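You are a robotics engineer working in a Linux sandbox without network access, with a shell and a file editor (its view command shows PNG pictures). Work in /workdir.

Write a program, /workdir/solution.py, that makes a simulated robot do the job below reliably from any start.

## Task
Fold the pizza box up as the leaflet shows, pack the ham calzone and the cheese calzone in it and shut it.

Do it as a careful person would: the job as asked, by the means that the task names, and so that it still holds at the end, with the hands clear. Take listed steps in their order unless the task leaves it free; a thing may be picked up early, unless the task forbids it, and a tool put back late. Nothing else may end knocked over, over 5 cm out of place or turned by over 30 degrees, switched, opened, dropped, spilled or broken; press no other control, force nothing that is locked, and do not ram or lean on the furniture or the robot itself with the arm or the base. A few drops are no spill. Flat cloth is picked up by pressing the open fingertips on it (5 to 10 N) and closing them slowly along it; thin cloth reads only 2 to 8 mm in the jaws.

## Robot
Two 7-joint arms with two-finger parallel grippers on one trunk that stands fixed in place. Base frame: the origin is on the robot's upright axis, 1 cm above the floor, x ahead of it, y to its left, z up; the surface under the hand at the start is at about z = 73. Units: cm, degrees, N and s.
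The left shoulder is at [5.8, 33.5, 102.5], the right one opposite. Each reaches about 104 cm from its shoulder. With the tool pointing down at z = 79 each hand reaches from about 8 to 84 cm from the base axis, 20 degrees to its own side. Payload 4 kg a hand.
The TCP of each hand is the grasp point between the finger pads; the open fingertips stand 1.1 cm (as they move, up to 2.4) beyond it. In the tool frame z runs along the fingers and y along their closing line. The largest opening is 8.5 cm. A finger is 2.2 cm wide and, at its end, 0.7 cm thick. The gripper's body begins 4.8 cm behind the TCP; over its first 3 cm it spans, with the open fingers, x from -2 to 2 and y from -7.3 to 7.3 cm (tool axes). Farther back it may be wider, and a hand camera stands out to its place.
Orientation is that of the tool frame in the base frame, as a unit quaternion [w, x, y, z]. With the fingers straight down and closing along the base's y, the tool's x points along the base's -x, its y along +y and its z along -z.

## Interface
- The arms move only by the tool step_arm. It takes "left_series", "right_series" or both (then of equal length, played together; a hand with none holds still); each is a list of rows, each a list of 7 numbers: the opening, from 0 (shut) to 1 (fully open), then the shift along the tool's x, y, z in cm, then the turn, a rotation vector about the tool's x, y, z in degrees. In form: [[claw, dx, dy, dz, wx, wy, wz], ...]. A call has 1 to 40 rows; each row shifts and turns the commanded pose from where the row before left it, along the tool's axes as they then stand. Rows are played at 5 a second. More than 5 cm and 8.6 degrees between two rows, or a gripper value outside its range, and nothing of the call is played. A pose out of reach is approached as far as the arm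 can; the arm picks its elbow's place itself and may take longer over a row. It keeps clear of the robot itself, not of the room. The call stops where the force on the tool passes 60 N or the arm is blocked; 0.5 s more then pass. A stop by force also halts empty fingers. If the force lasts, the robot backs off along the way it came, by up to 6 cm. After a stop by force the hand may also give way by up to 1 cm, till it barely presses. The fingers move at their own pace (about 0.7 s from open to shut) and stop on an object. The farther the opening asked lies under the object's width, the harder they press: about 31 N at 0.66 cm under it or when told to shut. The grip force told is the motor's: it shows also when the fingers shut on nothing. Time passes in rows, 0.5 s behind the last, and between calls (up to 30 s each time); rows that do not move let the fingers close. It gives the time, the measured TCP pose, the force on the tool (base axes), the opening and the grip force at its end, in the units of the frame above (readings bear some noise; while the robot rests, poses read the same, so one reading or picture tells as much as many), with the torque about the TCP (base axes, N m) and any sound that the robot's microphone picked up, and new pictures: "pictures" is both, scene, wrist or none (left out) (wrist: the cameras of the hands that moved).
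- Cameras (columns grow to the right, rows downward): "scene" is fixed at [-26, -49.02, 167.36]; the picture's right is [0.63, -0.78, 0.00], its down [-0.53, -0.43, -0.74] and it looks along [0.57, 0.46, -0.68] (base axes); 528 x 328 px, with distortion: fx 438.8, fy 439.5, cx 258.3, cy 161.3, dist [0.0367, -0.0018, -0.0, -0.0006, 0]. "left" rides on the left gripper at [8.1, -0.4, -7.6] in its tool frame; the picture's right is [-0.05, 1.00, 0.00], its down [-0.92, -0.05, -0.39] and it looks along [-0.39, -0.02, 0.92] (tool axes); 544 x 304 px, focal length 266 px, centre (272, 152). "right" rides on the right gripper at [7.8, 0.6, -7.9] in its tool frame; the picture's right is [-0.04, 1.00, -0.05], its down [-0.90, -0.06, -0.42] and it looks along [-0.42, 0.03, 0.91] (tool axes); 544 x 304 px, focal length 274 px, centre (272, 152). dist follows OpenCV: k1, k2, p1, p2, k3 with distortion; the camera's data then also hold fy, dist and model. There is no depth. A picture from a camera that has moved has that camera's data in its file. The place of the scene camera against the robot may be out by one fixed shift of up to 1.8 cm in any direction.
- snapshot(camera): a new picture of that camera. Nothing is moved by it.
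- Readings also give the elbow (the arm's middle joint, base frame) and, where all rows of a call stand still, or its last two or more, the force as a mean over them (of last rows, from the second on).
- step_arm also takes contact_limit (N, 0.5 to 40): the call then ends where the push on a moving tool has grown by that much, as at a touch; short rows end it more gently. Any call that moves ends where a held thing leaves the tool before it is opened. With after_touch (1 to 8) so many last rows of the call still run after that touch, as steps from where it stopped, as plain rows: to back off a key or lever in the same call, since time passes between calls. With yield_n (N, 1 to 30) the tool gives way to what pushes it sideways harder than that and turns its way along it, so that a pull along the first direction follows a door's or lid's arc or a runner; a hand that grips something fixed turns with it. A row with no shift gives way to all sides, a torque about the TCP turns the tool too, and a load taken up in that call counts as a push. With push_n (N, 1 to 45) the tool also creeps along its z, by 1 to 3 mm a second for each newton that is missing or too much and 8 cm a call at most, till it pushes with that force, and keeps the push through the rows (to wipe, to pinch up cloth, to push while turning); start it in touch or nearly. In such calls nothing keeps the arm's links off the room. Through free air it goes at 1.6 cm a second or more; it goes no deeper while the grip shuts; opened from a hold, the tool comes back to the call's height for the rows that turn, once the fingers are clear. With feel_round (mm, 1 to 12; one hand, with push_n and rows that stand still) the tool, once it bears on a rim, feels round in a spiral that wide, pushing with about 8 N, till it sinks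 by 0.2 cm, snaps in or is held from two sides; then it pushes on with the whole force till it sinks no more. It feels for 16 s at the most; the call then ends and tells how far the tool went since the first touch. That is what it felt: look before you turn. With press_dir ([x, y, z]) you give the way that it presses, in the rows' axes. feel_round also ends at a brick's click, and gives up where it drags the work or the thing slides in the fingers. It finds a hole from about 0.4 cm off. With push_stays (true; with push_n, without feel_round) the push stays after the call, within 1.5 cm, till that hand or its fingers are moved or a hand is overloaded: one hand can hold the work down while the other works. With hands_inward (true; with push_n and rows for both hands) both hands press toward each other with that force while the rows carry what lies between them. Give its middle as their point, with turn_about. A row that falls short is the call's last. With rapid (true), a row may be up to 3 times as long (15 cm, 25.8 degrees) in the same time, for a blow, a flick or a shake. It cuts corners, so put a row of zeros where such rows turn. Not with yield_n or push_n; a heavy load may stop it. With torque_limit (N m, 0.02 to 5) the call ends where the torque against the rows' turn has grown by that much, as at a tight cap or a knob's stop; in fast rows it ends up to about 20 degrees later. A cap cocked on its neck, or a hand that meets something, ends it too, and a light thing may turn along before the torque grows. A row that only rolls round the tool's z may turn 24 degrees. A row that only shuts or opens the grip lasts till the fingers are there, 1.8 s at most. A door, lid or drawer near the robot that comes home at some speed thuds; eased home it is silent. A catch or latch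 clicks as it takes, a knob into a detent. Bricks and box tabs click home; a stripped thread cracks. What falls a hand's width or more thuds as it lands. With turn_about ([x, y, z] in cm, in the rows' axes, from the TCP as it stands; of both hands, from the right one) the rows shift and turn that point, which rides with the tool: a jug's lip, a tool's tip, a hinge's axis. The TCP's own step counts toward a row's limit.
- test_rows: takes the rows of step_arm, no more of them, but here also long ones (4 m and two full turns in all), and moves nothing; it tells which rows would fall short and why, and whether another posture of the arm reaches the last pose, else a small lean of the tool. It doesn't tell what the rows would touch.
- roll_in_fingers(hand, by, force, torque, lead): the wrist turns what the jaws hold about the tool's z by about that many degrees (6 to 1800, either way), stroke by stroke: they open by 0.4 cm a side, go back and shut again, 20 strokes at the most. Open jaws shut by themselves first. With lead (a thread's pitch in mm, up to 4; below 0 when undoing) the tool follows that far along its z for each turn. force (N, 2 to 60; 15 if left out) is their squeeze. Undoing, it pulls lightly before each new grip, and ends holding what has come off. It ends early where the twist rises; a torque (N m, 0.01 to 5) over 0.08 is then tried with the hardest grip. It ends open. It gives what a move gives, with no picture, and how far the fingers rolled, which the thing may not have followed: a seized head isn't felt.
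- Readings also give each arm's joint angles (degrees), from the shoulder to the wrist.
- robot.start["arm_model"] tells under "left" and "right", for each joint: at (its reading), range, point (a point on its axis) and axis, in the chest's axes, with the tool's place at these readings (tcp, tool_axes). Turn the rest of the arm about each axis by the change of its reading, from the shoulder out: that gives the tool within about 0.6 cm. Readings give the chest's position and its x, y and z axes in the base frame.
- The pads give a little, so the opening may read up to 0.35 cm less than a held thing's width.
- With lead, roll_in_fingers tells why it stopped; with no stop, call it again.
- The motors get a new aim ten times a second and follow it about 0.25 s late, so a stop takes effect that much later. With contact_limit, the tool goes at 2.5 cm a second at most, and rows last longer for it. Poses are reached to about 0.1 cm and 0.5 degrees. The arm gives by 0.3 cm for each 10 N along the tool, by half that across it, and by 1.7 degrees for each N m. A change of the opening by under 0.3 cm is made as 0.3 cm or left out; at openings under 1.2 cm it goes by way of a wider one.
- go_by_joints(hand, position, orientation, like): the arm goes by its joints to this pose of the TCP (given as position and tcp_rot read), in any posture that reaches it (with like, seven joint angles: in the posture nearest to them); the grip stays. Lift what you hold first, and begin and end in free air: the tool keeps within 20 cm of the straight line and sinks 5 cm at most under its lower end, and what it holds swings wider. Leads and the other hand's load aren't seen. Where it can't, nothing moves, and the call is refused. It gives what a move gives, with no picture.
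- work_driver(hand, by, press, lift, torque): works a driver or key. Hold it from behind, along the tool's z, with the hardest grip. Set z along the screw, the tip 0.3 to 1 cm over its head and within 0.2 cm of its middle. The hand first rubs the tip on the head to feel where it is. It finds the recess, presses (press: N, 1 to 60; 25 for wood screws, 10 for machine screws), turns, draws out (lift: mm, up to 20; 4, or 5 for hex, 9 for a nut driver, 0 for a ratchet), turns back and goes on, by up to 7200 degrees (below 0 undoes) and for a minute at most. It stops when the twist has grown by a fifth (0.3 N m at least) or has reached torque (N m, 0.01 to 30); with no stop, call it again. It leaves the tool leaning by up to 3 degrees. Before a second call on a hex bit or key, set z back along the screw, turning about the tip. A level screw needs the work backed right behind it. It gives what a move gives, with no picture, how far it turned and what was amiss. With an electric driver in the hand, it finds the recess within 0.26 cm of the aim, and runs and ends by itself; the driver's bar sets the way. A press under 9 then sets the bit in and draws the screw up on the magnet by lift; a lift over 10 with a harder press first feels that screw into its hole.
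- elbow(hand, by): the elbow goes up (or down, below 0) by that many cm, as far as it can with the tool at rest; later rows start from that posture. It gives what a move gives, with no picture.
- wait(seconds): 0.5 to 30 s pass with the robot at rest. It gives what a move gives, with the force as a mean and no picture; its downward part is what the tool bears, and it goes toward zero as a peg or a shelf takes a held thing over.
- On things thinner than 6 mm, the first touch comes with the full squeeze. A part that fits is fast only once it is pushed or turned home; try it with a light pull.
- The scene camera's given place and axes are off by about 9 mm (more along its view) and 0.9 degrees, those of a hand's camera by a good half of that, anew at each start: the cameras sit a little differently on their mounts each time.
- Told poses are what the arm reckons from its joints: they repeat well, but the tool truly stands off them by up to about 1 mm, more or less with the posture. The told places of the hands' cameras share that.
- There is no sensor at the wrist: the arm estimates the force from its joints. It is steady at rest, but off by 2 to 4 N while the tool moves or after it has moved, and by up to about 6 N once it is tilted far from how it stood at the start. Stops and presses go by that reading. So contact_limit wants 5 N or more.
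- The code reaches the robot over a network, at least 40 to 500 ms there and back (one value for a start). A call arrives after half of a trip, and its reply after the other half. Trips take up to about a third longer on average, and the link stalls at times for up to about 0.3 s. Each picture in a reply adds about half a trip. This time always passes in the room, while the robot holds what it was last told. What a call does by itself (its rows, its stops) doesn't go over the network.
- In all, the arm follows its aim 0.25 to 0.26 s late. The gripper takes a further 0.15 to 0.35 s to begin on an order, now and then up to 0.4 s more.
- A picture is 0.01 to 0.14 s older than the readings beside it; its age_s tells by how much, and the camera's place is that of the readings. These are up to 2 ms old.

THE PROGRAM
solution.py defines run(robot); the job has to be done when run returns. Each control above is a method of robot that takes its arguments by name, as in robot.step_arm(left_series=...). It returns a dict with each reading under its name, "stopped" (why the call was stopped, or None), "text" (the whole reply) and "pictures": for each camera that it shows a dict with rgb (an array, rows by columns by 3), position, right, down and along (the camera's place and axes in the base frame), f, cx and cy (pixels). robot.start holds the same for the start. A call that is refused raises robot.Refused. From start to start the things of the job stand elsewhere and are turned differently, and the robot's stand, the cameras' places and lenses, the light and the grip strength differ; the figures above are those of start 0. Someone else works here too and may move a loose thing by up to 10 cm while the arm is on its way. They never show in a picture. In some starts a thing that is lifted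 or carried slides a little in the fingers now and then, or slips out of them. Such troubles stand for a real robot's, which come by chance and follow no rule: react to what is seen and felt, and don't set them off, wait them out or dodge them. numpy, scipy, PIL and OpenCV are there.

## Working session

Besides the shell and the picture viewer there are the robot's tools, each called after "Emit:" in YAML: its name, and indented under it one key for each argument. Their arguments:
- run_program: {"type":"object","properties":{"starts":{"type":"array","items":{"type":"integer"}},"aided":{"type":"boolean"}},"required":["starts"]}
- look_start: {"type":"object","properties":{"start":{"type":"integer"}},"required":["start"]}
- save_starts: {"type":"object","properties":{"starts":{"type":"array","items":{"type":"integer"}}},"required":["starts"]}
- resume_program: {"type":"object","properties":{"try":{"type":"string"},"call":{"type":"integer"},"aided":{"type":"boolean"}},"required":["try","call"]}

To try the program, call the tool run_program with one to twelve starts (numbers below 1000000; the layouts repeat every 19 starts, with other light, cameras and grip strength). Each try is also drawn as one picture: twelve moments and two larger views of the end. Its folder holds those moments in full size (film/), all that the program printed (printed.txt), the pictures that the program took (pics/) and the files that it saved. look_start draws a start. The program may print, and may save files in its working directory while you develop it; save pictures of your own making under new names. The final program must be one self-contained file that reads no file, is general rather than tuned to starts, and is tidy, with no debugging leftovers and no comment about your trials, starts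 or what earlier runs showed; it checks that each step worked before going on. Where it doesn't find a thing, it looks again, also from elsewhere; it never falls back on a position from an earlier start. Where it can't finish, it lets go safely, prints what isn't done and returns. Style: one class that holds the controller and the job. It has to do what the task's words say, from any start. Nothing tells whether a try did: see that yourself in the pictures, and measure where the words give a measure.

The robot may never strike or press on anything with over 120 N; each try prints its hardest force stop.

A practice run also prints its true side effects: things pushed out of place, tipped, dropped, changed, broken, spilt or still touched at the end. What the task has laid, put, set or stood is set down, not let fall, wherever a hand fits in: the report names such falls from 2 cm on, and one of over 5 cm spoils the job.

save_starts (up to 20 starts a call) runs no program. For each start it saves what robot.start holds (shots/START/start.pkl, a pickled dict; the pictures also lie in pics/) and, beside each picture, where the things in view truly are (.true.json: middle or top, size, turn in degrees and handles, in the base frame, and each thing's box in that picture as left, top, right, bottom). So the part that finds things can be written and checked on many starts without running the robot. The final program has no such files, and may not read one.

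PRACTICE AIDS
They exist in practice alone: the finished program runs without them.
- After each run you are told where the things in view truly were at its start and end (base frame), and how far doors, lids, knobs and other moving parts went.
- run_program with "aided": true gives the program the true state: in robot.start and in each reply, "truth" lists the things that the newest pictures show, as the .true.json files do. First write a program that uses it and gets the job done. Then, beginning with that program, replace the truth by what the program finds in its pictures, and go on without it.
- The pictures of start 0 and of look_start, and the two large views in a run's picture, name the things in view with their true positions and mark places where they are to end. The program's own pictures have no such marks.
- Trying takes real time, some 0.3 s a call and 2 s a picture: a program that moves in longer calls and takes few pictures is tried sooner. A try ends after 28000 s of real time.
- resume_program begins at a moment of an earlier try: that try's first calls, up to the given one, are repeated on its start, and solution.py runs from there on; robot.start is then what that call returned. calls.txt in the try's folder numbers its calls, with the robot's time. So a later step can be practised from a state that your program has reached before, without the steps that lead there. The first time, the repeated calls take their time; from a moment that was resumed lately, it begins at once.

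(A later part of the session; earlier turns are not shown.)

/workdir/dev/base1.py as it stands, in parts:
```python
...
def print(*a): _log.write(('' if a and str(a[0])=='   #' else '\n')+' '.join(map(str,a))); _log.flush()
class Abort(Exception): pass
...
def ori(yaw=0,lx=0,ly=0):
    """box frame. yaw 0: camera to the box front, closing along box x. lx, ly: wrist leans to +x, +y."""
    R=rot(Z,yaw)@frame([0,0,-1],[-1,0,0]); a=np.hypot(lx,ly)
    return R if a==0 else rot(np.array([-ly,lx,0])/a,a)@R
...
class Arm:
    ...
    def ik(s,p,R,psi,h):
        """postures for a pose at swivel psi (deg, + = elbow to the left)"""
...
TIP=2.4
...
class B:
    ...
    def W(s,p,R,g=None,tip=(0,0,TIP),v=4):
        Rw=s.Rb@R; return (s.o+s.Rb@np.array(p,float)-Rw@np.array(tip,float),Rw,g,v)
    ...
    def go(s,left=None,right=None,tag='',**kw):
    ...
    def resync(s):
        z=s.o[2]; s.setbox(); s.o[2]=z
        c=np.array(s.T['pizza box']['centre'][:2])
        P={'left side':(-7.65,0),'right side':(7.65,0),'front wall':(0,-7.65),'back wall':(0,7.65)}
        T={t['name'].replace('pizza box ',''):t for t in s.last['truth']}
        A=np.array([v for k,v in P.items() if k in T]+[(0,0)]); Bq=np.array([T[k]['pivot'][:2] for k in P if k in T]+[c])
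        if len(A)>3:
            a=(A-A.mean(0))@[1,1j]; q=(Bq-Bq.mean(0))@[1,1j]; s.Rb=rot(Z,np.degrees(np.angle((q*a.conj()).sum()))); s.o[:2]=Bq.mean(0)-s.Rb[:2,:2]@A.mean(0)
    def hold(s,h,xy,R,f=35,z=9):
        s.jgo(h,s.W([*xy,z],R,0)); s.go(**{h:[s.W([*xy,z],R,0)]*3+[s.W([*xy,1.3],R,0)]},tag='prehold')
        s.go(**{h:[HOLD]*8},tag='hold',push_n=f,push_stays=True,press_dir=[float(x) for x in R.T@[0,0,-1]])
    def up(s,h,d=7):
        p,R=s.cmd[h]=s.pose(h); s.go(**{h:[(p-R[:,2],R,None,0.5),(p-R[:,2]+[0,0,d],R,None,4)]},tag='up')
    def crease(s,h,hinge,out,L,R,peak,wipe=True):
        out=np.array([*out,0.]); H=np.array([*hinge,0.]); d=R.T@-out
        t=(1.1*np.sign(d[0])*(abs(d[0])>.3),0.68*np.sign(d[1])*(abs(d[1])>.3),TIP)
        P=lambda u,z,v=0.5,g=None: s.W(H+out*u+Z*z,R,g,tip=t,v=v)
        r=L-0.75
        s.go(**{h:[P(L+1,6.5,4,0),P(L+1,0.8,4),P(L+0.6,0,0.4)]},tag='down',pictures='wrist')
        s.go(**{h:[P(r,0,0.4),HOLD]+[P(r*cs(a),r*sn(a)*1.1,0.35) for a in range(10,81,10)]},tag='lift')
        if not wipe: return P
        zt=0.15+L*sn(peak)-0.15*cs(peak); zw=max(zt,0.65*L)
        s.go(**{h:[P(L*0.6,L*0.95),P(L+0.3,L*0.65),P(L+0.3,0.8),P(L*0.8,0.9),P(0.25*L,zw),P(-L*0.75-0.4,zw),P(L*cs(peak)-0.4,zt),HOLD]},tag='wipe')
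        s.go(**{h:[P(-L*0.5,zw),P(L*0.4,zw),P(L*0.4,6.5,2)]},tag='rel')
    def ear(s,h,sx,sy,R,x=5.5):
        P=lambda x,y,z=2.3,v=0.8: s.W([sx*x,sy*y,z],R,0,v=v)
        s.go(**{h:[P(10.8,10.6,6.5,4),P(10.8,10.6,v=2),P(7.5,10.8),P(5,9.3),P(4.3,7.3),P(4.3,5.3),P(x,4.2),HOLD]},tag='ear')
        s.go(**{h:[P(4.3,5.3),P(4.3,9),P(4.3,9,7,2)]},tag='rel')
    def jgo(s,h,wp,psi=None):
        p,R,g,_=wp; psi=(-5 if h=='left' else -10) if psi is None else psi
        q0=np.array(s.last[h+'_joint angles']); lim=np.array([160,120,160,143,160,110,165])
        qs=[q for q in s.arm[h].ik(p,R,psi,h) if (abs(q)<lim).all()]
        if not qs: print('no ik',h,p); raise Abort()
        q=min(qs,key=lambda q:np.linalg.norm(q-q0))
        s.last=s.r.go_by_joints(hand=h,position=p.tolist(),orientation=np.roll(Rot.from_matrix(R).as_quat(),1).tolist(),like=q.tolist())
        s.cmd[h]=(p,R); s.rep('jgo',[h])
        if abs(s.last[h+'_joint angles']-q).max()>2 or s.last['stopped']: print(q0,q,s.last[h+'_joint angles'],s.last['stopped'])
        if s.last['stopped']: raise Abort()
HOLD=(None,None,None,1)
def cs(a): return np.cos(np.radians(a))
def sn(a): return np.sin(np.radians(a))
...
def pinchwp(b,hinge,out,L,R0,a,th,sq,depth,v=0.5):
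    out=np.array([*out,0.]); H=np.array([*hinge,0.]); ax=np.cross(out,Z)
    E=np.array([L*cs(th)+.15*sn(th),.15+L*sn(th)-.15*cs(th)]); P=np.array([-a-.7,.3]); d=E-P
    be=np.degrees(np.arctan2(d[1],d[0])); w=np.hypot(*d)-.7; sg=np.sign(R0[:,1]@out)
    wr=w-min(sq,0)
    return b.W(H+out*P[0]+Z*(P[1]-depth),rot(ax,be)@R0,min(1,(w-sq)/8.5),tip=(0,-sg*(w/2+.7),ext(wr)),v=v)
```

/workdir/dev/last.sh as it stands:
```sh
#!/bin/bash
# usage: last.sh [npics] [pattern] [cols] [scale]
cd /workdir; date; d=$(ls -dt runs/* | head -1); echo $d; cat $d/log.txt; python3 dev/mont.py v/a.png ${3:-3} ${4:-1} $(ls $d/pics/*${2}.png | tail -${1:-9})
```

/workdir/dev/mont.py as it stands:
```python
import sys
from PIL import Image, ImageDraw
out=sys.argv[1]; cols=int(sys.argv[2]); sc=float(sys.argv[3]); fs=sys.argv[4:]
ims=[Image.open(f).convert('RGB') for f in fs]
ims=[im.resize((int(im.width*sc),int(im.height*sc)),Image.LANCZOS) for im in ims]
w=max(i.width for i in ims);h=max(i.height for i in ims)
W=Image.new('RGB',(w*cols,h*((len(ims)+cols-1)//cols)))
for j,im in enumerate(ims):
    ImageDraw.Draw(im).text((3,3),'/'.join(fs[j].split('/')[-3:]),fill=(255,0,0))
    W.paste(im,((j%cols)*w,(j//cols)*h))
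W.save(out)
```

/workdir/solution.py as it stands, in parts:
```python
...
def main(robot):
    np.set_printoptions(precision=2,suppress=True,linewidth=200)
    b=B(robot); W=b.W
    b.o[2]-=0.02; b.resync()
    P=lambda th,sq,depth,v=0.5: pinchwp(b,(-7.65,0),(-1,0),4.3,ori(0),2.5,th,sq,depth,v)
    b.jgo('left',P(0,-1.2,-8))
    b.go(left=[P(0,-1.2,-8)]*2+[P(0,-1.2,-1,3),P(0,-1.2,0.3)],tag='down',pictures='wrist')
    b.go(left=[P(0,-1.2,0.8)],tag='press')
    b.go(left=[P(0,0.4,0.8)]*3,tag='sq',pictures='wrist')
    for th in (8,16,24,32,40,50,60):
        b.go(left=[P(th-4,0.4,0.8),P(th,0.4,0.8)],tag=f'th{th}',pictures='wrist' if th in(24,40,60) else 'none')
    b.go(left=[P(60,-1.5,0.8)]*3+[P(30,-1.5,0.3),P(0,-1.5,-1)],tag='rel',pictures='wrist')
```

Emit:
run_program:
  starts: [8]
  aided: true

```text
start 8: the program ran to its end; ended at 0 s after 0 calls; force stops 0; side effects: none; picture: runs/013_start8/film.png
truly, at the start (base frame, cm): pizza box middle [40.5, 12.3, 74.8], turned -89.0 degrees; ham calzone middle [53.9, -9.2, 77.0], turned 110.0 degrees; pizza box inside top [40.7, 12.3, 75.0], turned -89.0 degrees; cheese calzone middle [43.9, -10.2, 77.0], turned -165.0 degrees; baking board middle [49.1, -10.7, 75.2], turned -89.0 degrees; pizza box left back ear middle [50.2, 22.2, 74.8], turned to 0.0 degrees (shut 90.0, open 0.0); pizza box back wall middle [50.4, 12.4, 74.8], turned to -0.0 degrees (shut 90.0, open 0.0); pizza box left lid wing middle [59.8, 21.4, 74.8], turned to 0.0 degrees (shut 90.0, open 0.0); pizza box left side middle [40.4, 22.1, 74.8], turned to 0.0 degrees (shut 90.0, open 0.0); pizza box lid middle [59.7, 12.6, 74.8], turned to -0.0 degrees (shut 90.0, open 0.0); pizza box right back ear middle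 [50.4, 2.7, 74.8], turned to 0.0 degrees (shut 90.0, open 0.0); pizza box right lid wing middle [60.1, 3.7, 74.8], turned to 0.0 degrees (shut 90.0, open 0.0); pizza box lid flap middle [68.5, 12.7, 74.8], turned to 0.0 degrees (shut 90.0, open 0.0); pizza box right side middle [40.7, 2.5, 74.8], turned to 0.0 degrees (shut 90.0, open 0.0); pizza box left front ear middle [30.4, 22.0, 74.8], turned to -0.0 degrees (shut 90.0, open 0.0); pizza box front wall middle [30.7, 12.2, 74.8], turned to -0.0 degrees (shut 90.0, open 0.0)
truly, at the end (base frame, cm): pizza box middle [40.5, 12.3, 74.8], turned -89.0 degrees; ham calzone middle [53.9, -9.2, 77.0], turned 110.0 degrees; pizza box inside top [40.7, 12.3, 75.0], turned -89.0 degrees; cheese calzone middle [43.9, -10.2, 77.0], turned -165.0 degrees; baking board middle [49.1, -10.7, 75.2], turned -89.0 degrees; pizza box left back ear middle [50.2, 22.2, 74.8], turned to 0.0 degrees (shut 90.0, open 0.0); pizza box back wall middle [50.4, 12.4, 74.8], turned to -0.0 degrees (shut 90.0, open 0.0); pizza box left lid wing middle [59.8, 21.4, 74.8], turned to 0.0 degrees (shut 90.0, open 0.0); pizza box left side middle [40.4, 22.1, 74.8], turned to 0.0 degrees (shut 90.0, open 0.0); pizza box lid middle [59.7, 12.6, 74.8], turned to -0.0 degrees (shut 90.0, open 0.0); pizza box right back ear middle [50.4, 2.7, 74.8], turned to 0.0 degrees (shut 90.0, open 0.0); pizza box right lid wing middle [60.1, 3.7, 74.8], turned to 0.0 degrees (shut 90.0, open 0.0); pizza box lid flap middle [68.5, 12.7, 74.8], turned to 0.0 degrees (shut 90.0, open 0.0); pizza box right side middle [40.7, 2.5, 74.8], turned to 0.0 degrees (shut 90.0, open 0.0); pizza box left front ear middle [30.4, 22.0, 74.8], turned to -0.0 degrees (shut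 90.0, open 0.0); pizza box front wall middle [30.7, 12.2, 74.8], turned to -0.0 degrees (shut 90.0, open 0.0)
truly, parts that move: pizza box left back ear turns from 90 (shut) to 0 (open) degrees: 0 at the start, 0 to 0 on the way, 0 at the end; pizza box back wall turns from 90 (shut) to 0 (open) degrees: -0 at the start, -0 to -0 on the way, -0 at the end; pizza box left lid wing turns from 90 (shut) to 0 (open) degrees: 0 at the start, 0 to 0 on the way, 0 at the end; pizza box left side turns from 90 (shut) to 0 (open) degrees: 0 at the start, 0 to 0 on the way, 0 at the end; pizza box lid turns from 90 (shut) to 0 (open) degrees: -0 at the start, -0 to -0 on the way, -0 at the end; pizza box right back ear turns from 90 (shut) to 0 (open) degrees: 0 at the start, 0 to 0 on the way, 0 at the end; pizza box right lid wing turns from 90 (shut) to 0 (open) degrees: 0 at the start, 0 to 0 on the way, 0 at the end; pizza box lid flap turns from 90 (shut) to 0 (open) degrees: 0 at the start, 0 to 0 on the way, 0 at the end
```

```bash
cd /workdir && dev/last.sh 6 left 3 0.8 | cut -c1-150
```

```text
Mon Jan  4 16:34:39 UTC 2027
runs/013_start8
   #  ([40.5, 12.3, 74.8], -89.0, 0)
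no ik left [40.41 20.92 84.1 ]
ABORT
```

View /workdir/v/a.png

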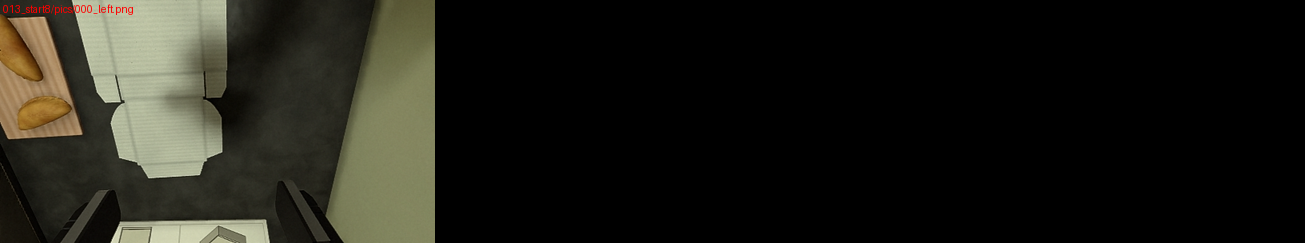

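```bash
cd /workdir && sed -i 's/4.3,ori(0),2.5/4.3,ori(180),2.5/' solution.py
```

```text
(no output)
```

Emit:
run_program:
  starts: [8]
  aided: true

```text
start 8: the program ran to its end; ended at 25 s after 12 calls; force stops 0; side effects: the hand isn't clear of pizza box; picture: runs/014_start8/film.png
truly, at the start (base frame, cm): pizza box middle [40.5, 12.3, 74.8], turned -89.0 degrees; ham calzone middle [53.9, -9.2, 77.0], turned 110.0 degrees; pizza box inside top [40.7, 12.3, 75.0], turned -89.0 degrees; cheese calzone middle [43.9, -10.2, 77.0], turned -165.0 degrees; baking board middle [49.1, -10.7, 75.2], turned -89.0 degrees; pizza box left back ear middle [50.2, 22.2, 74.8], turned to 0.0 degrees (shut 90.0, open 0.0); pizza box back wall middle [50.4, 12.4, 74.8], turned to -0.0 degrees (shut 90.0, open 0.0); pizza box left lid wing middle [59.8, 21.4, 74.8], turned to 0.0 degrees (shut 90.0, open 0.0); pizza box left side middle [40.4, 22.1, 74.8], turned to 0.0 degrees (shut 90.0, open 0.0); pizza box lid middle [59.7, 12.6, 74.8], turned to -0.0 degrees (shut 90.0, open 0.0); pizza box right back ear middle [50.4, 2.7, 74.8], turned to 0.0 degrees (shut 90.0, open 0.0); pizza box right lid wing middle [60.1, 3.7, 74.8], turned to 0.0 degrees (shut 90.0, open 0.0); pizza box lid flap middle [68.5, 12.7, 74.8], turned to 0.0 degrees (shut 90.0, open 0.0); pizza box right side middle [40.7, 2.5, 74.8], turned to 0.0 degrees (shut 90.0, open 0.0); pizza box left front ear middle [30.4, 22.0, 74.8], turned to -0.0 degrees (shut 90.0, open 0.0); pizza box front wall middle [30.7, 12.2, 74.8], turned to -0.0 degrees (shut 90.0, open 0.0)
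truly, at the end (base frame, cm): pizza box middle [40.6, 12.4, 74.8], turned -89.0 degrees; ham calzone middle [53.9, -9.2, 77.0], turned 110.0 degrees; pizza box inside top [40.8, 12.4, 75.0], turned -89.0 degrees; cheese calzone middle [43.9, -10.2, 77.0], turned -165.0 degrees; pizza box left side middle [40.5, 22.2, 74.8], turned to 0.0 degrees (shut 90.0, open 0.0); pizza box left back ear middle [50.2, 22.4, 74.8], turned to 0.0 degrees (shut 90.0, open 0.0); pizza box left front ear middle [30.4, 22.1, 74.8], turned to 0.1 degrees (shut 90.0, open 0.0); pizza box back wall middle [50.4, 12.6, 74.8], turned to -0.0 degrees (shut 90.0, open 0.0); pizza box front wall middle [30.8, 12.3, 74.8], turned to 0.0 degrees (shut 90.0, open 0.0); pizza box wall top middle [28.3, 12.3, 74.8], turned to -0.0 degrees (shut 90.0, open 0.0); pizza box inner wall middle [25.8, 12.2, 74.8], turned to -0.0 degrees (shut 90.0, open 0.0); pizza box right side middle [40.7, 2.6, 74.8], turned to 0.0 degrees (shut 90.0, open 0.0); pizza box left lid wing middle [59.9, 21.5, 74.8], turned to 0.0 degrees (shut 90.0, open 0.0); pizza box right back ear middle [50.5, 2.8, 74.8], turned to 0.0 degrees (shut 90.0, open 0.0); pizza box right front ear middle [30.7, 2.5, 74.8], turned to 0.0 degrees (shut 90.0, open 0.0); pizza box lid middle [59.7, 12.7, 74.8], turned to 0.0 degrees (shut 90.0, open 0.0)
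truly, parts that move: pizza box left back ear turns from 90 (shut) to 0 (open) degrees: 0 at the start, 0 to 0 on the way, 0 at the end; pizza box back wall turns from 90 (shut) to 0 (open) degrees: -0 at the start, -0 to -0 on the way, -0 at the end; pizza box left lid wing turns from 90 (shut) to 0 (open) degrees: 0 at the start, 0 to 0 on the way, 0 at the end; pizza box left side turns from 90 (shut) to 0 (open) degrees: 0 at the start, 0 to 12.1 on the way, 0 at the end; pizza box lid turns from 90 (shut) to 0 (open) degrees: -0 at the start, -0 to -0 on the way, 0 at the end; pizza box right back ear turns from 90 (shut) to 0 (open) degrees: 0 at the start, 0 to 0 on the way, 0 at the end; pizza box right lid wing turns from 90 (shut) to 0 (open) degrees: 0 at the start, 0 to 0 on the way, 0 at the end; pizza box lid flap turns from 90 (shut) to 0 (open) degrees: 0 at the start, 0 to 0 on the way, 0 at the end
```

```bash
cd /workdir && dev/last.sh 6 left 3 0.8 | cut -c1-150
```

```text
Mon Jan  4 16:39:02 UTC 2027
runs/014_start8
   #  ([40.5, 12.3, 74.8], -89.0, 0)
jgo t=8.5 | l tip[-8.54  0.01  7.04] err[-0.02  0.02  0.  ] F[1. 0. 0.] w8.52 oF0
down t=11.0 | l tip[-8.5   0.01 -1.  ] err[0.02 0.01 0.26] F[-0. -0.  7.] w8.12 oF0   #  ([40.5, 12.3, 74.8], -89.0, 0)
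press t=11.8 | l tip[-8.5  0.  -1.1] err[0.02 0.   0.66] F[-1. -3. 16.] w8.32 oF0   #  ([40.5, 12.3, 74.8], -89.0, 0)
sq t=13.8 | l tip[-8.75  0.07 -0.56] err[-0.22  0.07  0.81] F[-6. -3. 22.] w6.72 oF-0   #  ([40.6, 12.6, 74.8], -89.0, 0)
th8 t=14.8 | l tip[-8.67  0.1  -0.37] err[-0.15  0.09  0.67] F[-5. -2. 18.] w6.68 oF-1   # LS=4 ([40.6, 12.4, 74.8], -89.0, 0)
th16 t=15.8 | l tip[-8.67  0.11 -0.06] err[-0.15  0.1   0.64] F[-5. -2. 16.] w6.6 oF-0   # LS=12 ([40.6, 12.4, 74.8], -89.0, 0)
STOP stopped in row 2 (left hand): the held thing left the tool; the commanded pose is now the measured one
th24 t=17.4 | l tip[-8.07  0.16  0.14] err[0. 0. 0.] F[-0. -0.  3.] w6.32 oF-0   #  ([40.6, 12.3, 74.8], -89.0, 0)
th32 t=18.4 | l tip[-8.18  0.09  0.21] err[0.23 0.1  0.22] F[3. 0. 5.] w6.4 oF-0   #  ([40.6, 12.5, 74.8], -89.0, 0)
th40 t=19.3 | l tip[-8.23  0.05  0.41] err[0.05 0.05 0.09] F[2. 1. 3.] w6.16 oF-0   #  ([40.6, 12.7, 74.8], -89.0, 0)
th50 t=21.0 | l tip[-8.06  0.06  0.74] err[-0.03  0.05  0.03] F[-1. -1.  2.] w5.8 oF-0   #  ([40.6, 12.7, 74.8], -89.0, 0)
th60 t=22.4 | l tip[-7.74 -0.08  1.06] err[-0.01 -0.08  0.01] F[ 1. -2.  4.] w5.52 oF-0   #  ([40.6, 12.7, 74.8], -89.0, 0)
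rel t=24.9 | l tip[-8.48  0.03 -0.17] err[ 0.03  0.03 -0.09] F[-1.  1. -0.] w8.08 oF-0   #  ([40.6, 12.4, 74.8], -89.0, 0)
```

View /workdir/v/a.png

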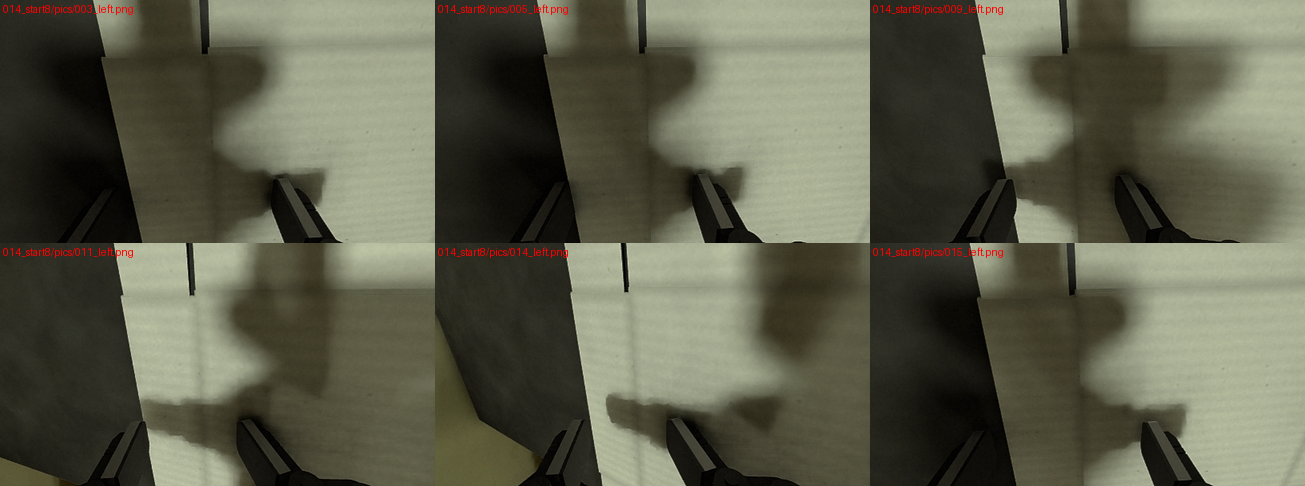

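```bash
cd /workdir && sed -i "s/ w{s.last\[h+'_width'\]}\"/ w{s.last[h+'_width']} g{s.last[h+'_finger_force']:.0f}\"/" dev/base1.py && cat dev/base1.py > solution.py; cat >> solution.py <<'E'
def main(robot):
    np.set_printoptions(precision=2,suppress=True,linewidth=200)
    b=B(robot); W=b.W
    b.o[2]-=0.02; b.resync()
    P=lambda th,sq,depth,v=0.5: pinchwp(b,(-7.65,0),(-1,0),4.3,ori(180),2.5,th,sq,depth,v)
    for sq,D in ((0.5,1.8),(1.0,1.8),(1.8,1.8)):
      b.resync()
      b.go(left=[P(0,-1.2,-2,3)]*2+[P(0,-1.2,-1,3),P(0,-1.2,1.2)],tag='down')
      b.go(left=[P(0,sq,1.4)]*3+[P(0,sq,D)],tag='sq')
      for th in (8,16,24,32,40,50,60,70):
        r=b.go(left=[P(th-4,sq,D),P(th,sq,D)],tag=f'th{th}',pictures='wrist' if th in(40,60) else 'none')
        if r['stopped'] or th>20 and b.T['left side']['now']<2: break
      b.go(left=[P(th,-1.5,0.8)]*3+[P(th/2,-1.5,0.3),P(0,-1.5,-1)],tag='rel',pictures='wrist')
      if b.T['left side']['now']>5: break
E
```

```text
(no output)
```

Emit:
resume_program:
  try: "014_start8"
  call: 1
  aided: true

```text
start 8: the program ran to its end; ended at 41 s after 19 calls; force stops 0; side effects: the hand isn't clear of pizza box; picture: runs/015_start8/film.png
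truly, at the start (base frame, cm): pizza box middle [40.5, 12.3, 74.8], turned -89.0 degrees; ham calzone middle [53.9, -9.2, 77.0], turned 110.0 degrees; pizza box inside top [40.7, 12.3, 75.0], turned -89.0 degrees; cheese calzone middle [43.9, -10.2, 77.0], turned -165.0 degrees; baking board middle [49.1, -10.7, 75.2], turned -89.0 degrees; pizza box left back ear middle [50.2, 22.2, 74.8], turned to 0.0 degrees (shut 90.0, open 0.0); pizza box back wall middle [50.4, 12.4, 74.8], turned to -0.0 degrees (shut 90.0, open 0.0); pizza box left lid wing middle [59.8, 21.4, 74.8], turned to 0.0 degrees (shut 90.0, open 0.0); pizza box left side middle [40.4, 22.1, 74.8], turned to 0.0 degrees (shut 90.0, open 0.0); pizza box lid middle [59.7, 12.6, 74.8], turned to -0.0 degrees (shut 90.0, open 0.0); pizza box right back ear middle [50.4, 2.7, 74.8], turned to 0.0 degrees (shut 90.0, open 0.0); pizza box right lid wing middle [60.1, 3.7, 74.8], turned to 0.0 degrees (shut 90.0, open 0.0); pizza box lid flap middle [68.5, 12.7, 74.8], turned to 0.0 degrees (shut 90.0, open 0.0); pizza box right side middle [40.7, 2.5, 74.8], turned to 0.0 degrees (shut 90.0, open 0.0); pizza box left front ear middle [30.4, 22.0, 74.8], turned to -0.0 degrees (shut 90.0, open 0.0); pizza box front wall middle [30.7, 12.2, 74.8], turned to -0.0 degrees (shut 90.0, open 0.0)
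truly, at the end (base frame, cm): pizza box middle [41.1, 9.1, 74.8], turned -85.0 degrees; ham calzone middle [53.9, -9.2, 77.0], turned 110.0 degrees; pizza box inside top [41.3, 9.1, 75.0], turned -85.0 degrees; cheese calzone middle [43.9, -10.2, 77.0], turned -165.0 degrees; pizza box left side middle [40.4, 18.9, 75.0], turned to 3.7 degrees (shut 90.0, open 0.0); pizza box left back ear middle [50.1, 19.7, 75.0], turned to 0.0 degrees (shut 90.0, open 0.0); pizza box left front ear middle [30.4, 18.1, 75.0], turned to -0.0 degrees (shut 90.0, open 0.0); pizza box back wall middle [50.9, 9.9, 74.8], turned to 0.0 degrees (shut 90.0, open 0.0); pizza box front wall middle [31.4, 8.3, 74.8], turned to 0.2 degrees (shut 90.0, open 0.0); pizza box wall top middle [28.9, 8.1, 74.8], turned to -0.1 degrees (shut 90.0, open 0.0); pizza box inner wall middle [26.4, 7.9, 74.9], turned to -0.0 degrees (shut 90.0, open 0.0); pizza box left lid wing middle [59.8, 19.5, 74.8], turned to 0.0 degrees (shut 90.0, open 0.0); pizza box right side middle [41.9, -0.7, 74.8], turned to 0.0 degrees (shut 90.0, open 0.0); pizza box lid middle [60.2, 10.7, 74.8], turned to -0.0 degrees (shut 90.0, open 0.0); pizza box right back ear middle [51.7, 0.2, 74.8], turned to 0.1 degrees (shut 90.0, open 0.0); pizza box right front ear middle [31.9, -1.4, 74.8], turned to 0.2 degrees (shut 90.0, open 0.0)
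truly, parts that move: pizza box left back ear turns from 90 (shut) to 0 (open) degrees: 0 at the start, 0 to 0 on the way, 0 at the end; pizza box back wall turns from 90 (shut) to 0 (open) degrees: -0 at the start, -0 to -0 on the way, 0 at the end; pizza box left lid wing turns from 90 (shut) to 0 (open) degrees: 0 at the start, 0 to 0 on the way, 0 at the end; pizza box left side turns from 90 (shut) to 0 (open) degrees: 0 at the start, 0 to 17.8 on the way, 3.7 at the end; pizza box lid turns from 90 (shut) to 0 (open) degrees: -0 at the start, -0 to -0 on the way, -0 at the end; pizza box right back ear turns from 90 (shut) to 0 (open) degrees: 0 at the start, 0 to 0.1 on the way, 0.1 at the end; pizza box right lid wing turns from 90 (shut) to 0 (open) degrees: 0 at the start, 0 to 0 on the way, 0 at the end; pizza box lid flap turns from 90 (shut) to 0 (open) degrees: 0 at the start, 0 to 0 on the way, 0 at the end
```

```bash
cd /workdir && dev/last.sh 6 left 3 0.8 | cut -c1-150
```

```text
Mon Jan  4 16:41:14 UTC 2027
runs/015_start8
   #  ([40.5, 12.3, 74.8], -89.0, 0)
down t=11.6 | l tip[-8.58  0.06 -1.2 ] err[-0.07  0.05  0.96] F[-4. -3. 23.] w8.52 g14 oF-0   #  ([40.5, 12.3, 74.8], -89.0, 0)
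sq t=13.7 | l tip[-8.88  0.09 -0.66] err[-0.34  0.08  1.71] F[-9. -6. 42.] w7.04 g30 oF-0   #  ([40.6, 12.8, 74.8], -90.0, 0)
th8 t=14.6 | l tip[-8.9   0.09 -0.53] err[-0.43  0.08  1.51] F[-13.  -5.  37.] w7.0 g29 oF-0   # LS=3 ([40.6, 12.8, 74.8], -90.0, 0)
th16 t=15.6 | l tip[-8.86  0.1  -0.3 ] err[-0.39  0.08  1.41] F[-14.  -4.  34.] w7.12 g29 oF-0   # LS=10 ([40.6, 12.8, 74.8], -90.0, 0)
th24 t=16.6 | l tip[-8.8   0.12 -0.07] err[-0.36  0.11  1.29] F[-11.  -3.  33.] w7.28 g29 oF0   # LS=18 ([40.6, 12.8, 74.8], -90.0, 0)
STOP stopped in row 2 (left hand): the held thing left the tool; the commanded pose is now the measured one
th32 t=18.4 | l tip[-8.2   0.14 -0.64] err[0. 0. 0.] F[ 1. -0.  3.] w6.08 g0 oF-1   # LS=4 ([40.5, 13.0, 74.8], -90.0, 0)
rel t=21.1 | l tip[-8.46 -0.04 -0.19] err[ 0.06 -0.05 -0.11] F[-1. -1.  0.] w8.36 g0 oF-1   # LS=4 ([40.5, 12.8, 74.8], -90.0, 0)
down t=23.5 | l tip[-8.55 -0.03 -1.23] err[-0.04 -0.04  0.93] F[-1. -4. 25.] w8.6 g14 oF-1   # LS=4 ([40.5, 12.8, 74.8], -90.0, 0)
sq t=24.9 | l tip[-8.75  0.04 -0.57] err[-0.21  0.03  1.8 ] F[-7. -7. 46.] w6.68 g26 oF-1   # LS=4 ([40.5, 13.1, 74.8], -90.0, 0)
th8 t=25.9 | l tip[-8.69  0.06 -0.54] err[-0.22  0.06  1.5 ] F[-10.  -6.  39.] w6.84 g29 oF-1   # LS=6 ([40.5, 13.1, 74.8], -90.0, 0)
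th16 t=26.9 | l tip[-8.61  0.08 -0.4 ] err[-0.11  0.07  1.3 ] F[-7. -6. 33.] w7.16 g28 oF-1   # LS=13 ([40.6, 13.1, 74.8], -90.0, 0)
STOP stopped in row 2 (left hand): the held thing left the tool; the commanded pose is now the measured one
th24 t=29.3 | l tip[-8.67  0.11 -0.87] err[0. 0. 0.] F[ 1. -0.  4.] w5.96 g1 oF-1   # LS=4 ([40.7, 12.0, 74.8], -89.0, 0)
rel t=31.1 | l tip[-8.51  0.07 -0.22] err[-0.    0.06 -0.14] F[ 1.  1. -1.] w8.16 g0 oF-1   # LS=4 ([40.7, 11.7, 74.8], -89.0, 0)
down t=33.8 | l tip[-8.59  0.06 -1.22] err[-0.08  0.05  0.94] F[-3. -4. 28.] w8.6 g16 oF-1   # LS=4 ([40.7, 11.7, 74.8], -89.0, 0)
sq t=35.2 | l tip[-8.84  0.15 -0.52] err[-0.3   0.13  1.85] F[-9. -7. 48.] w6.52 g30 oF-0   # LS=4 ([40.7, 12.0, 74.8], -89.0, 0)
th8 t=36.2 | l tip[-8.83  0.15 -0.4 ] err[-0.36  0.13  1.64] F[-12.  -7.  42.] w6.52 g29 oF-0   # LS=7 ([40.7, 12.0, 74.8], -89.0, 0)
th16 t=37.2 | l tip[-8.77  0.17 -0.22] err[-0.28  0.16  1.48] F[-9. -4. 38.] w6.72 g29 oF-1   # LS=14 ([40.7, 12.0, 74.8], -89.0, 0)
STOP stopped in row 2 (left hand): the held thing left the tool; the commanded pose is now the measured one
th24 t=38.8 | l tip[-9.04  0.17 -0.66] err[0. 0. 0.] F[-2. -1.  8.] w5.0 g4 oF-1   # LS=6 ([40.8, 10.8, 74.8], -89.0, 0)
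rel t=40.6 | l tip[-8.37  0.02 -0.31] err[ 0.13 -0.   -0.23] F[-0. -0. -1.] w8.16 g0 oF-1   # LS=4 ([41.1, 9.1, 74.8], -85.0, 0)
```

```bash
cd /workdir
python3 - <<'E'
s=open('dev/base1.py').read()
a=s.index("    def crease("); b=s.index("    def ear(")
s=s[:a]+'''    def crease(s,h,hinge,out,L,R,peak,wipe=True,pre=1.4):
        out=np.array([*out,0.]); H=np.array([*hinge,0.]); d=R.T@-out
        t=(1.1*np.sign(d[0])*(abs(d[0])>.3),0.68*np.sign(d[1])*(abs(d[1])>.3),TIP)
        P=lambda u,z,v=0.5,g=None: s.W(H+out*u+Z*z,R,g,tip=t,v=v)
        r=L-pre
        s.jgo(h,P(L+1,7))
        s.go(**{h:[P(L+1,6.5,4,0)]*2+[P(L+1,0.8,4),P(L+0.6,-0.1,0.4),P(r,-0.1,0.4),HOLD]},tag='down')
        s.go(**{h:[P(r*cs(a),r*sn(a)+min(a,20)/50,0.35) for a in range(10,61,10)]},tag='lift')
        if not wipe: return P
        zt=0.15+L*sn(peak)-0.15*cs(peak); zw=max(zt,0.65*L)
        s.go(**{h:[P(L*0.7,L*0.9),P(L+0.4,L*0.55),P(L+0.4,0.8)]},tag='re')
        s.go(**{h:[P(L*0.85,0.8),P(0.25*L,zw),P(-L*0.75-0.4,zw),P(L*cs(peak)-0.4,zt),HOLD]},tag='wipe')
        s.go(**{h:[P(-L*0.5,zw),P(L*0.4,zw),P(L*0.4,6.5,2)]},tag='rel',pictures='wrist')
'''+s[b:]
a=s.index("    def jgo("); b=s.index("        s.last=s.r.go_by_joints")
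s=s[:a]+'''    def jgo(s,h,wp,psi=None):
        p,R,g,_=wp; psis=([-25,-15,-5,5] if h=='left' else [-40,-25,-10,5]) if psi is None else [psi]
        q0=np.array(s.last[h+'_joint angles']); lim=np.array([165,120,165,143,165,112,168])
        qs=[q for psi in psis for q in s.arm[h].ik(p,R,psi,h) if (abs(q)<lim).all()]
        if not qs: print('no ik',h,p); raise Abort()
        q=min(qs,key=lambda q:np.linalg.norm(q-q0)+3*np.maximum(0,abs(q)-lim+25).sum())
'''+s[b:]
s=s.replace("def hold(s,h,xy,R,f=35","def hold(s,h,xy,R,f=42")
open('dev/base1.py','w').write(s)
E
cat dev/base1.py > solution.py; cat >> solution.py <<'E'
def main(robot):
    b=B(robot); W=b.W
    b.o[2]-=0.02; b.resync()
    b.hold('left',(-5,0),ori(-90,-20))
    b.crease('right',(7.65,0),(1,0),4.3,ori(90,-2),137)
    b.up('left'); b.resync()
    b.go(left=[W([-12,0,9],ori(-90,-10))])
    b.hold('right',(3,0),ori(90,20))
    b.crease('left',(-7.65,0),(-1,0),4.3,ori(-90,2),137)
E
```

```text
(no output)
```

Emit:
run_program:
  starts: [8]
  aided: true

```text
start 8: the program ran to its end; ended at 69 s after 20 calls; force stops 0; side effects: pizza box is still touched; picture: runs/016_start8/film.png
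truly, at the start (base frame, cm): pizza box middle [40.5, 12.3, 74.8], turned -89.0 degrees; ham calzone middle [53.9, -9.2, 77.0], turned 110.0 degrees; pizza box inside top [40.7, 12.3, 75.0], turned -89.0 degrees; cheese calzone middle [43.9, -10.2, 77.0], turned -165.0 degrees; baking board middle [49.1, -10.7, 75.2], turned -89.0 degrees; pizza box left back ear middle [50.2, 22.2, 74.8], turned to 0.0 degrees (shut 90.0, open 0.0); pizza box back wall middle [50.4, 12.4, 74.8], turned to -0.0 degrees (shut 90.0, open 0.0); pizza box left lid wing middle [59.8, 21.4, 74.8], turned to 0.0 degrees (shut 90.0, open 0.0); pizza box left side middle [40.4, 22.1, 74.8], turned to 0.0 degrees (shut 90.0, open 0.0); pizza box lid middle [59.7, 12.6, 74.8], turned to -0.0 degrees (shut 90.0, open 0.0); pizza box right back ear middle [50.4, 2.7, 74.8], turned to 0.0 degrees (shut 90.0, open 0.0); pizza box right lid wing middle [60.1, 3.7, 74.8], turned to 0.0 degrees (shut 90.0, open 0.0); pizza box lid flap middle [68.5, 12.7, 74.8], turned to 0.0 degrees (shut 90.0, open 0.0); pizza box right side middle [40.7, 2.5, 74.8], turned to 0.0 degrees (shut 90.0, open 0.0); pizza box left front ear middle [30.4, 22.0, 74.8], turned to -0.0 degrees (shut 90.0, open 0.0); pizza box front wall middle [30.7, 12.2, 74.8], turned to -0.0 degrees (shut 90.0, open 0.0)
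truly, at the end (base frame, cm): pizza box middle [40.7, 12.6, 74.8], turned -89.0 degrees; ham calzone middle [53.9, -9.2, 77.0], turned 110.0 degrees; pizza box inside top [40.9, 12.6, 75.0], turned -89.0 degrees; cheese calzone middle [43.9, -10.2, 77.0], turned -165.0 degrees; pizza box right side middle [40.9, 3.7, 76.6], turned to 57.0 degrees (shut 90.0, open 0.0); pizza box left side middle [40.5, 21.5, 76.6], turned to 54.2 degrees (shut 90.0, open 0.0); pizza box back wall middle [50.5, 12.8, 74.8], turned to 0.0 degrees (shut 90.0, open 0.0); pizza box front wall middle [30.9, 12.4, 74.8], turned to 0.0 degrees (shut 90.0, open 0.0); pizza box right back ear middle [50.6, 3.9, 76.6], turned to -1.2 degrees (shut 90.0, open 0.0); pizza box right front ear middle [30.8, 3.5, 76.6], turned to -1.2 degrees (shut 90.0, open 0.0); pizza box left back ear middle [50.3, 21.7, 76.5], turned to -1.0 degrees (shut 90.0, open 0.0); pizza box left front ear middle [30.5, 21.3, 76.5], turned to -1.0 degrees (shut 90.0, open 0.0); pizza box wall top middle [28.4, 12.3, 74.8], turned to -0.0 degrees (shut 90.0, open 0.0); pizza box inner wall middle [25.9, 12.3, 74.8], turned to -0.0 degrees (shut 90.0, open 0.0); pizza box lid middle [59.8, 12.9, 74.8], turned to -0.0 degrees (shut 90.0, open 0.0); pizza box right lid wing middle [60.3, 4.1, 74.8], turned to 0.0 degrees (shut 90.0, open 0.0)
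truly, parts that move: pizza box left back ear turns from 90 (shut) to 0 (open) degrees: 0 at the start, -1 to 0 on the way, -1 at the end; pizza box back wall turns from 90 (shut) to 0 (open) degrees: -0 at the start, -0 to -0 on the way, 0 at the end; pizza box left lid wing turns from 90 (shut) to 0 (open) degrees: 0 at the start, 0 to 0 on the way, 0 at the end; pizza box left side turns from 90 (shut) to 0 (open) degrees: 0 at the start, 0 to 132.9 on the way, 54.2 at the end; pizza box lid turns from 90 (shut) to 0 (open) degrees: -0 at the start, -0 to -0 on the way, -0 at the end; pizza box right back ear turns from 90 (shut) to 0 (open) degrees: 0 at the start, -5.6 to 0 on the way, -1.2 at the end; pizza box right lid wing turns from 90 (shut) to 0 (open) degrees: 0 at the start, 0 to 0 on the way, 0 at the end; pizza box lid flap turns from 90 (shut) to 0 (open) degrees: 0 at the start, 0 to 0 on the way, 0 at the end
```

```bash
cd /workdir && dev/last.sh 2 '' 3 0.8 | cut -c1-170
```

```text
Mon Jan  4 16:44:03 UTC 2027
runs/016_start8
   #  ([40.5, 12.3, 74.8], -89.0, 0)
jgo t=7.9 | l tip[-5.  0.  9.] err[-0. -0.  0.] F[2. 1. 0.] w8.52 g0 oF0
prehold t=10.3 | l tip[-5.   0.   1.3] err[-0.  0.  0.] F[0. 1. 0.] w0.0 g24 oF0   #  ([40.5, 12.3, 74.8], -89.0, 0)
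hold t=12.5 | l tip[-5.  -0.   0.6] err[0. 0. 0.] F[-3. -4. 41.] w0.0 g20 oF0   #  ([40.5, 12.3, 74.8], -89.0, 0)
jgo t=21.9 | r tip[14.  -0.1  7.1] err[-0.  -0.1  0. ] F[ 1.  2. -0.] w8.52 g0 oF41
down t=25.1 | r tip[13.1 -0.   0.1] err[ 1.3 -0.   0.1] F[23. -4. 10.] w0.0 g20 oF41   #  ([40.6, 12.3, 74.8], -89.0, 0)
lift t=28.5 | r tip[11.3  0.1  3.6] err[1.  0.1 0.6] F[20. -2. 18.] w0.0 g20 oF40   # RS=55 ([40.6, 12.4, 74.8], -89.0, 0)
re t=31.7 | r tip[13.5 -0.   0.8] err[ 0. -0. -0.] F[-0.  1. -0.] w0.0 g24 oF41   # RS=24 ([40.6, 12.4, 74.8], -89.0, 0)
wipe t=36.9 | r tip[5.7 0.  3.2] err[ 0.4  0.  -0. ] F[6. 1. 2.] w0.0 g20 oF41   # RS=137 RFE=-6 RBE=-6 ([40.7, 12.4, 74.8], -89.0, 0)
rel t=40.2 | r tip[10.4 -0.   6.5] err[-0. -0. -0.] F[-2.  2. -1.] w0.0 g24 oF40   # RS=57 RFE=-1 RBE=-1 ([40.7, 12.4, 74.8], -89.0, 0)
up t=41.6 | l tip[-5.4  0.   6.9] err[-0.   0.  -1.7] F[1. 2. 1.] w0.0 g23 oF-1   # RS=57 RFE=-1 RBE=-1 ([40.6, 12.5, 74.8], -89.0, 0)
 t=42.6 | l tip[-11.9   0.    7.4] err[ 0.1  0.  -1.6] F[-0.  0.  1.] w0.0 g24 oF-1   # RS=57 RFE=-1 RBE=-1 ([40.6, 12.5, 74.8], -89.0, 0)
jgo t=44.5 | r tip[3. 0. 9.] err[0. 0. 0.] F[-0.  2. -0.] w0.0 g25 oF1
prehold t=46.1 | r tip[ 3.  -0.   1.3] err[-0. -0. -0.] F[-2.  1. -0.] w0.0 g25 oF0   # RS=57 RFE=-1 RBE=-1 ([40.6, 12.5, 74.8], -89.0, 0)
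hold t=48.3 | r tip[3.  0.  0.6] err[0. 0. 0.] F[11. -6. 43.] w0.0 g20 oF0   # RS=57 RFE=-1 RBE=-1 ([40.6, 12.5, 74.8], -89.0, 0)
jgo t=50.6 | l tip[-14.   -0.    7.1] err[ 0.1 -0.   0. ] F[ 1.  1. -0.] w0.0 g24 oF40
down t=53.7 | l tip[-13.   -0.1   0.1] err[-1.3 -0.1  0.1] F[-25.  -2.   8.] w0.0 g20 oF40   # RS=57 RFE=-1 RBE=-1 ([40.6, 12.5, 74.8], -89.0, 0)
lift t=57.1 | l tip[-11.3  -0.    3.6] err[-1.1 -0.   0.6] F[-22.  -3.  21.] w0.0 g19 oF40   # LS=54 RS=57 RFE=-1 RBE=-1 ([40.7, 12.5, 74.8], -89.0, 0)
re t=60.3 | l tip[-13.5  -0.    0.8] err[-0.1 -0.  -0. ] F[-1. -0.  1.] w0.0 g23 oF40   # LS=24 RS=57 RFE=-1 RBE=-1 ([40.7, 12.5, 74.8], -89.0, 0)
wipe t=65.5 | l tip[-5.2 -0.   3.4] err[ 0.  -0.   0.1] F[-0.  0.  2.] w0.0 g20 oF40   # LS=133 RS=57 LFE=-1 RFE=-1 LBE=-1 RBE=-1 ([40.7, 12.5, 74.8], -89.0, 0)
rel t=69.4 | l tip[-10.5   0.    6.5] err[-0.  0. -0.] F[ 1. -0.  0.] w0.0 g23 oF42   # LS=54 RS=57 LFE=-1 RFE=-1 LBE=-1 RBE=-1 ([40.7, 12.6, 74.8], -89.0, 0)
```

```bash
cd /workdir && cat runs/016_start8/calls.txt | tr '\n' ';'; grep -n "RS=" runs/007_start8/log.txt | cut -c1-120 | head -20; cat dev/base1.py > solution.py; cat >> solution.py <<'E'
def main(robot):
    b=B(robot); W=b.W
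    b.o[2]-=0.02; b.resync()
    R=ori(-90,2)
    P=lambda u,z,v=0.5: W([-7.65-u,0,z],R,0,tip=(-1.1,0,TIP),v=v)
    b.go(left=[P(4,6.5,2),P(4,2.8,2)])
    for u in (0,-1,-2,-3,-2,-1,0,1,2): b.go(left=[P(u,2.9)],tag=f'u{u}')
    b.go(left=[P(-3,2.9)]+[HOLD]*20,tag='long')
    b.go(left=[P(2,2.9)],tag='back')
    b.go(left=[P(-3,2.9)],tag='again')
    b.go(left=[P(2,2.9)],tag='back')
E
```

```text
1 7.9 s go_by_joints;2 10.3 s step_arm;3 12.5 s step_arm;4 21.9 s go_by_joints;5 25.1 s step_arm;6 28.5 s step_arm;7 31.7 s step_arm;8 36.9 s step_arm;9 40.2 s step_arm;10 41.6 s step_arm;11 42.6 s step_arm;12 44.5 s go_by_joints;13 46.1 s step_arm;14 48.3 s step_arm;15 50.6 s go_by_joints;16 53.7 s step_arm;17 57.1 s step_arm;18 60.3 s step_arm;19 65.5 s step_arm;20 69.4 s step_arm;1:   # RS=62 ([40.8, 12.2, 74.8], -89.0, 0)
2:ready t=101.3 | r tip[10.38 -0.05  2.64] err[ 0.03 -0.05  0.08] F[-1.  3. -2.] w0.0   # RS=67 ([40.8, 12.2, 74.8], -89
3:bend115 t=103.7 | r tip[7.16 0.06 3.01] err[0.09 0.05 0.01] F[ 3.  1. -1.] w0.0   # RS=112 ([40.8, 12.2, 74.8], -89.0,
4:rel t=106.0 | r tip[10.4  -0.07  2.52] err[ 0.05 -0.07 -0.04] F[-0.  1. -1.] w0.0   # RS=66 ([40.8, 12.2, 74.8], -89.0
5:bend115 t=108.4 | r tip[7.17 0.03 3.  ] err[0.1  0.03 0.  ] F[ 2.  1. -1.] w0.0   # RS=112 ([40.8, 12.2, 74.8], -89.0,
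6:rel t=110.8 | r tip[10.36 -0.01  2.6 ] err[ 0.01 -0.01  0.04] F[-0.  1. -1.] w0.0   # RS=67 ([40.8, 12.2, 74.8], -89.0
7:bend115 t=113.2 | r tip[7.16 0.04 2.99] err[ 0.09  0.03 -0.01] F[ 2.  1. -0.] w0.0   # RS=112 ([40.8, 12.2, 74.8], -89
8:rel t=121.1 | r tip[10.37  0.01  2.55] err[ 0.03  0.01 -0.01] F[-1.  1. -0.] w0.0   # RS=67 ([40.8, 12.2, 74.8], -89.0
9:bend115 t=123.5 | r tip[7.17 0.   3.02] err[0.09 0.   0.02] F[ 2.  3. -1.] w0.0   # RS=112 ([40.8, 12.2, 74.8], -89.0,
10:rel t=156.6 | r tip[10.31 -0.02  2.59] err[-0.04 -0.02  0.03] F[-1.  2.  0.] w0.0   # RS=68 ([40.8, 12.2, 74.8], -89.
11:bend125 t=159.3 | r tip[6.64 0.04 2.79] err[0.08 0.03 0.06] F[2. 2. 0.] w0.0   # RS=120 ([40.8, 12.2, 74.8], -89.0, 0
12:rel t=162.1 | r tip[10.39 -0.03  2.56] err[ 0.04 -0.03 -0.  ] F[-1.  1. -1.] w0.0   # RS=67 ([40.8, 12.2, 74.8], -89.
13:bend135 t=165.1 | r tip[6.17 0.02 2.48] err[0.07 0.01 0.1 ] F[3. 1. 2.] w0.0   # RS=130 ([40.8, 12.2, 74.8], -89.0, 0
14:rel t=168.1 | r tip[10.38  0.01  2.55] err[ 0.04  0.01 -0.01] F[1. 0. 0.] w0.0   # RS=71 ([40.8, 12.2, 74.8], -89.0, 
15:bend145 t=171.2 | r tip[5.86 0.03 2.18] err[0.15 0.03 0.22] F[4. 0. 6.] w0.0   # RS=137 RFE=-4 RBE=-4 ([40.8, 12.2, 7
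16:rel t=174.4 | r tip[10.35 -0.    2.56] err[ 0. -0. -0.] F[-1.  2.  1.] w0.0   # RS=75 RFE=-1 RBE=-1 ([40.8, 12.2, 74.
17:bend155 t=178.0 | r tip[5.64 0.01 1.96] err[ 0.24 -0.    0.49] F[ 8. -0. 10.] w0.0   # RS=142 RFE=-16 RBE=-15 ([40.8,
18:rel t=181.6 | r tip[10.33 -0.02  2.54] err[-0.02 -0.02 -0.02] F[-2.  2.  0.] w0.0   # RS=80 RFE=-5 RBE=-5 ([40.8, 12.
19:bend165 t=185.4 | r tip[5.48 0.04 1.76] err[0.3  0.03 0.82] F[ 9. -1. 16.] w0.0   # RS=147 RFE=-27 RBE=-27 ([40.8, 12
20:rel t=189.2 | r tip[10.35 -0.08  2.52] err[ 0.   -0.08 -0.04] F[-0.  1. -0.] w0.0   # RS=83 RFE=-13 RBE=-13 ([40.8, 1
```

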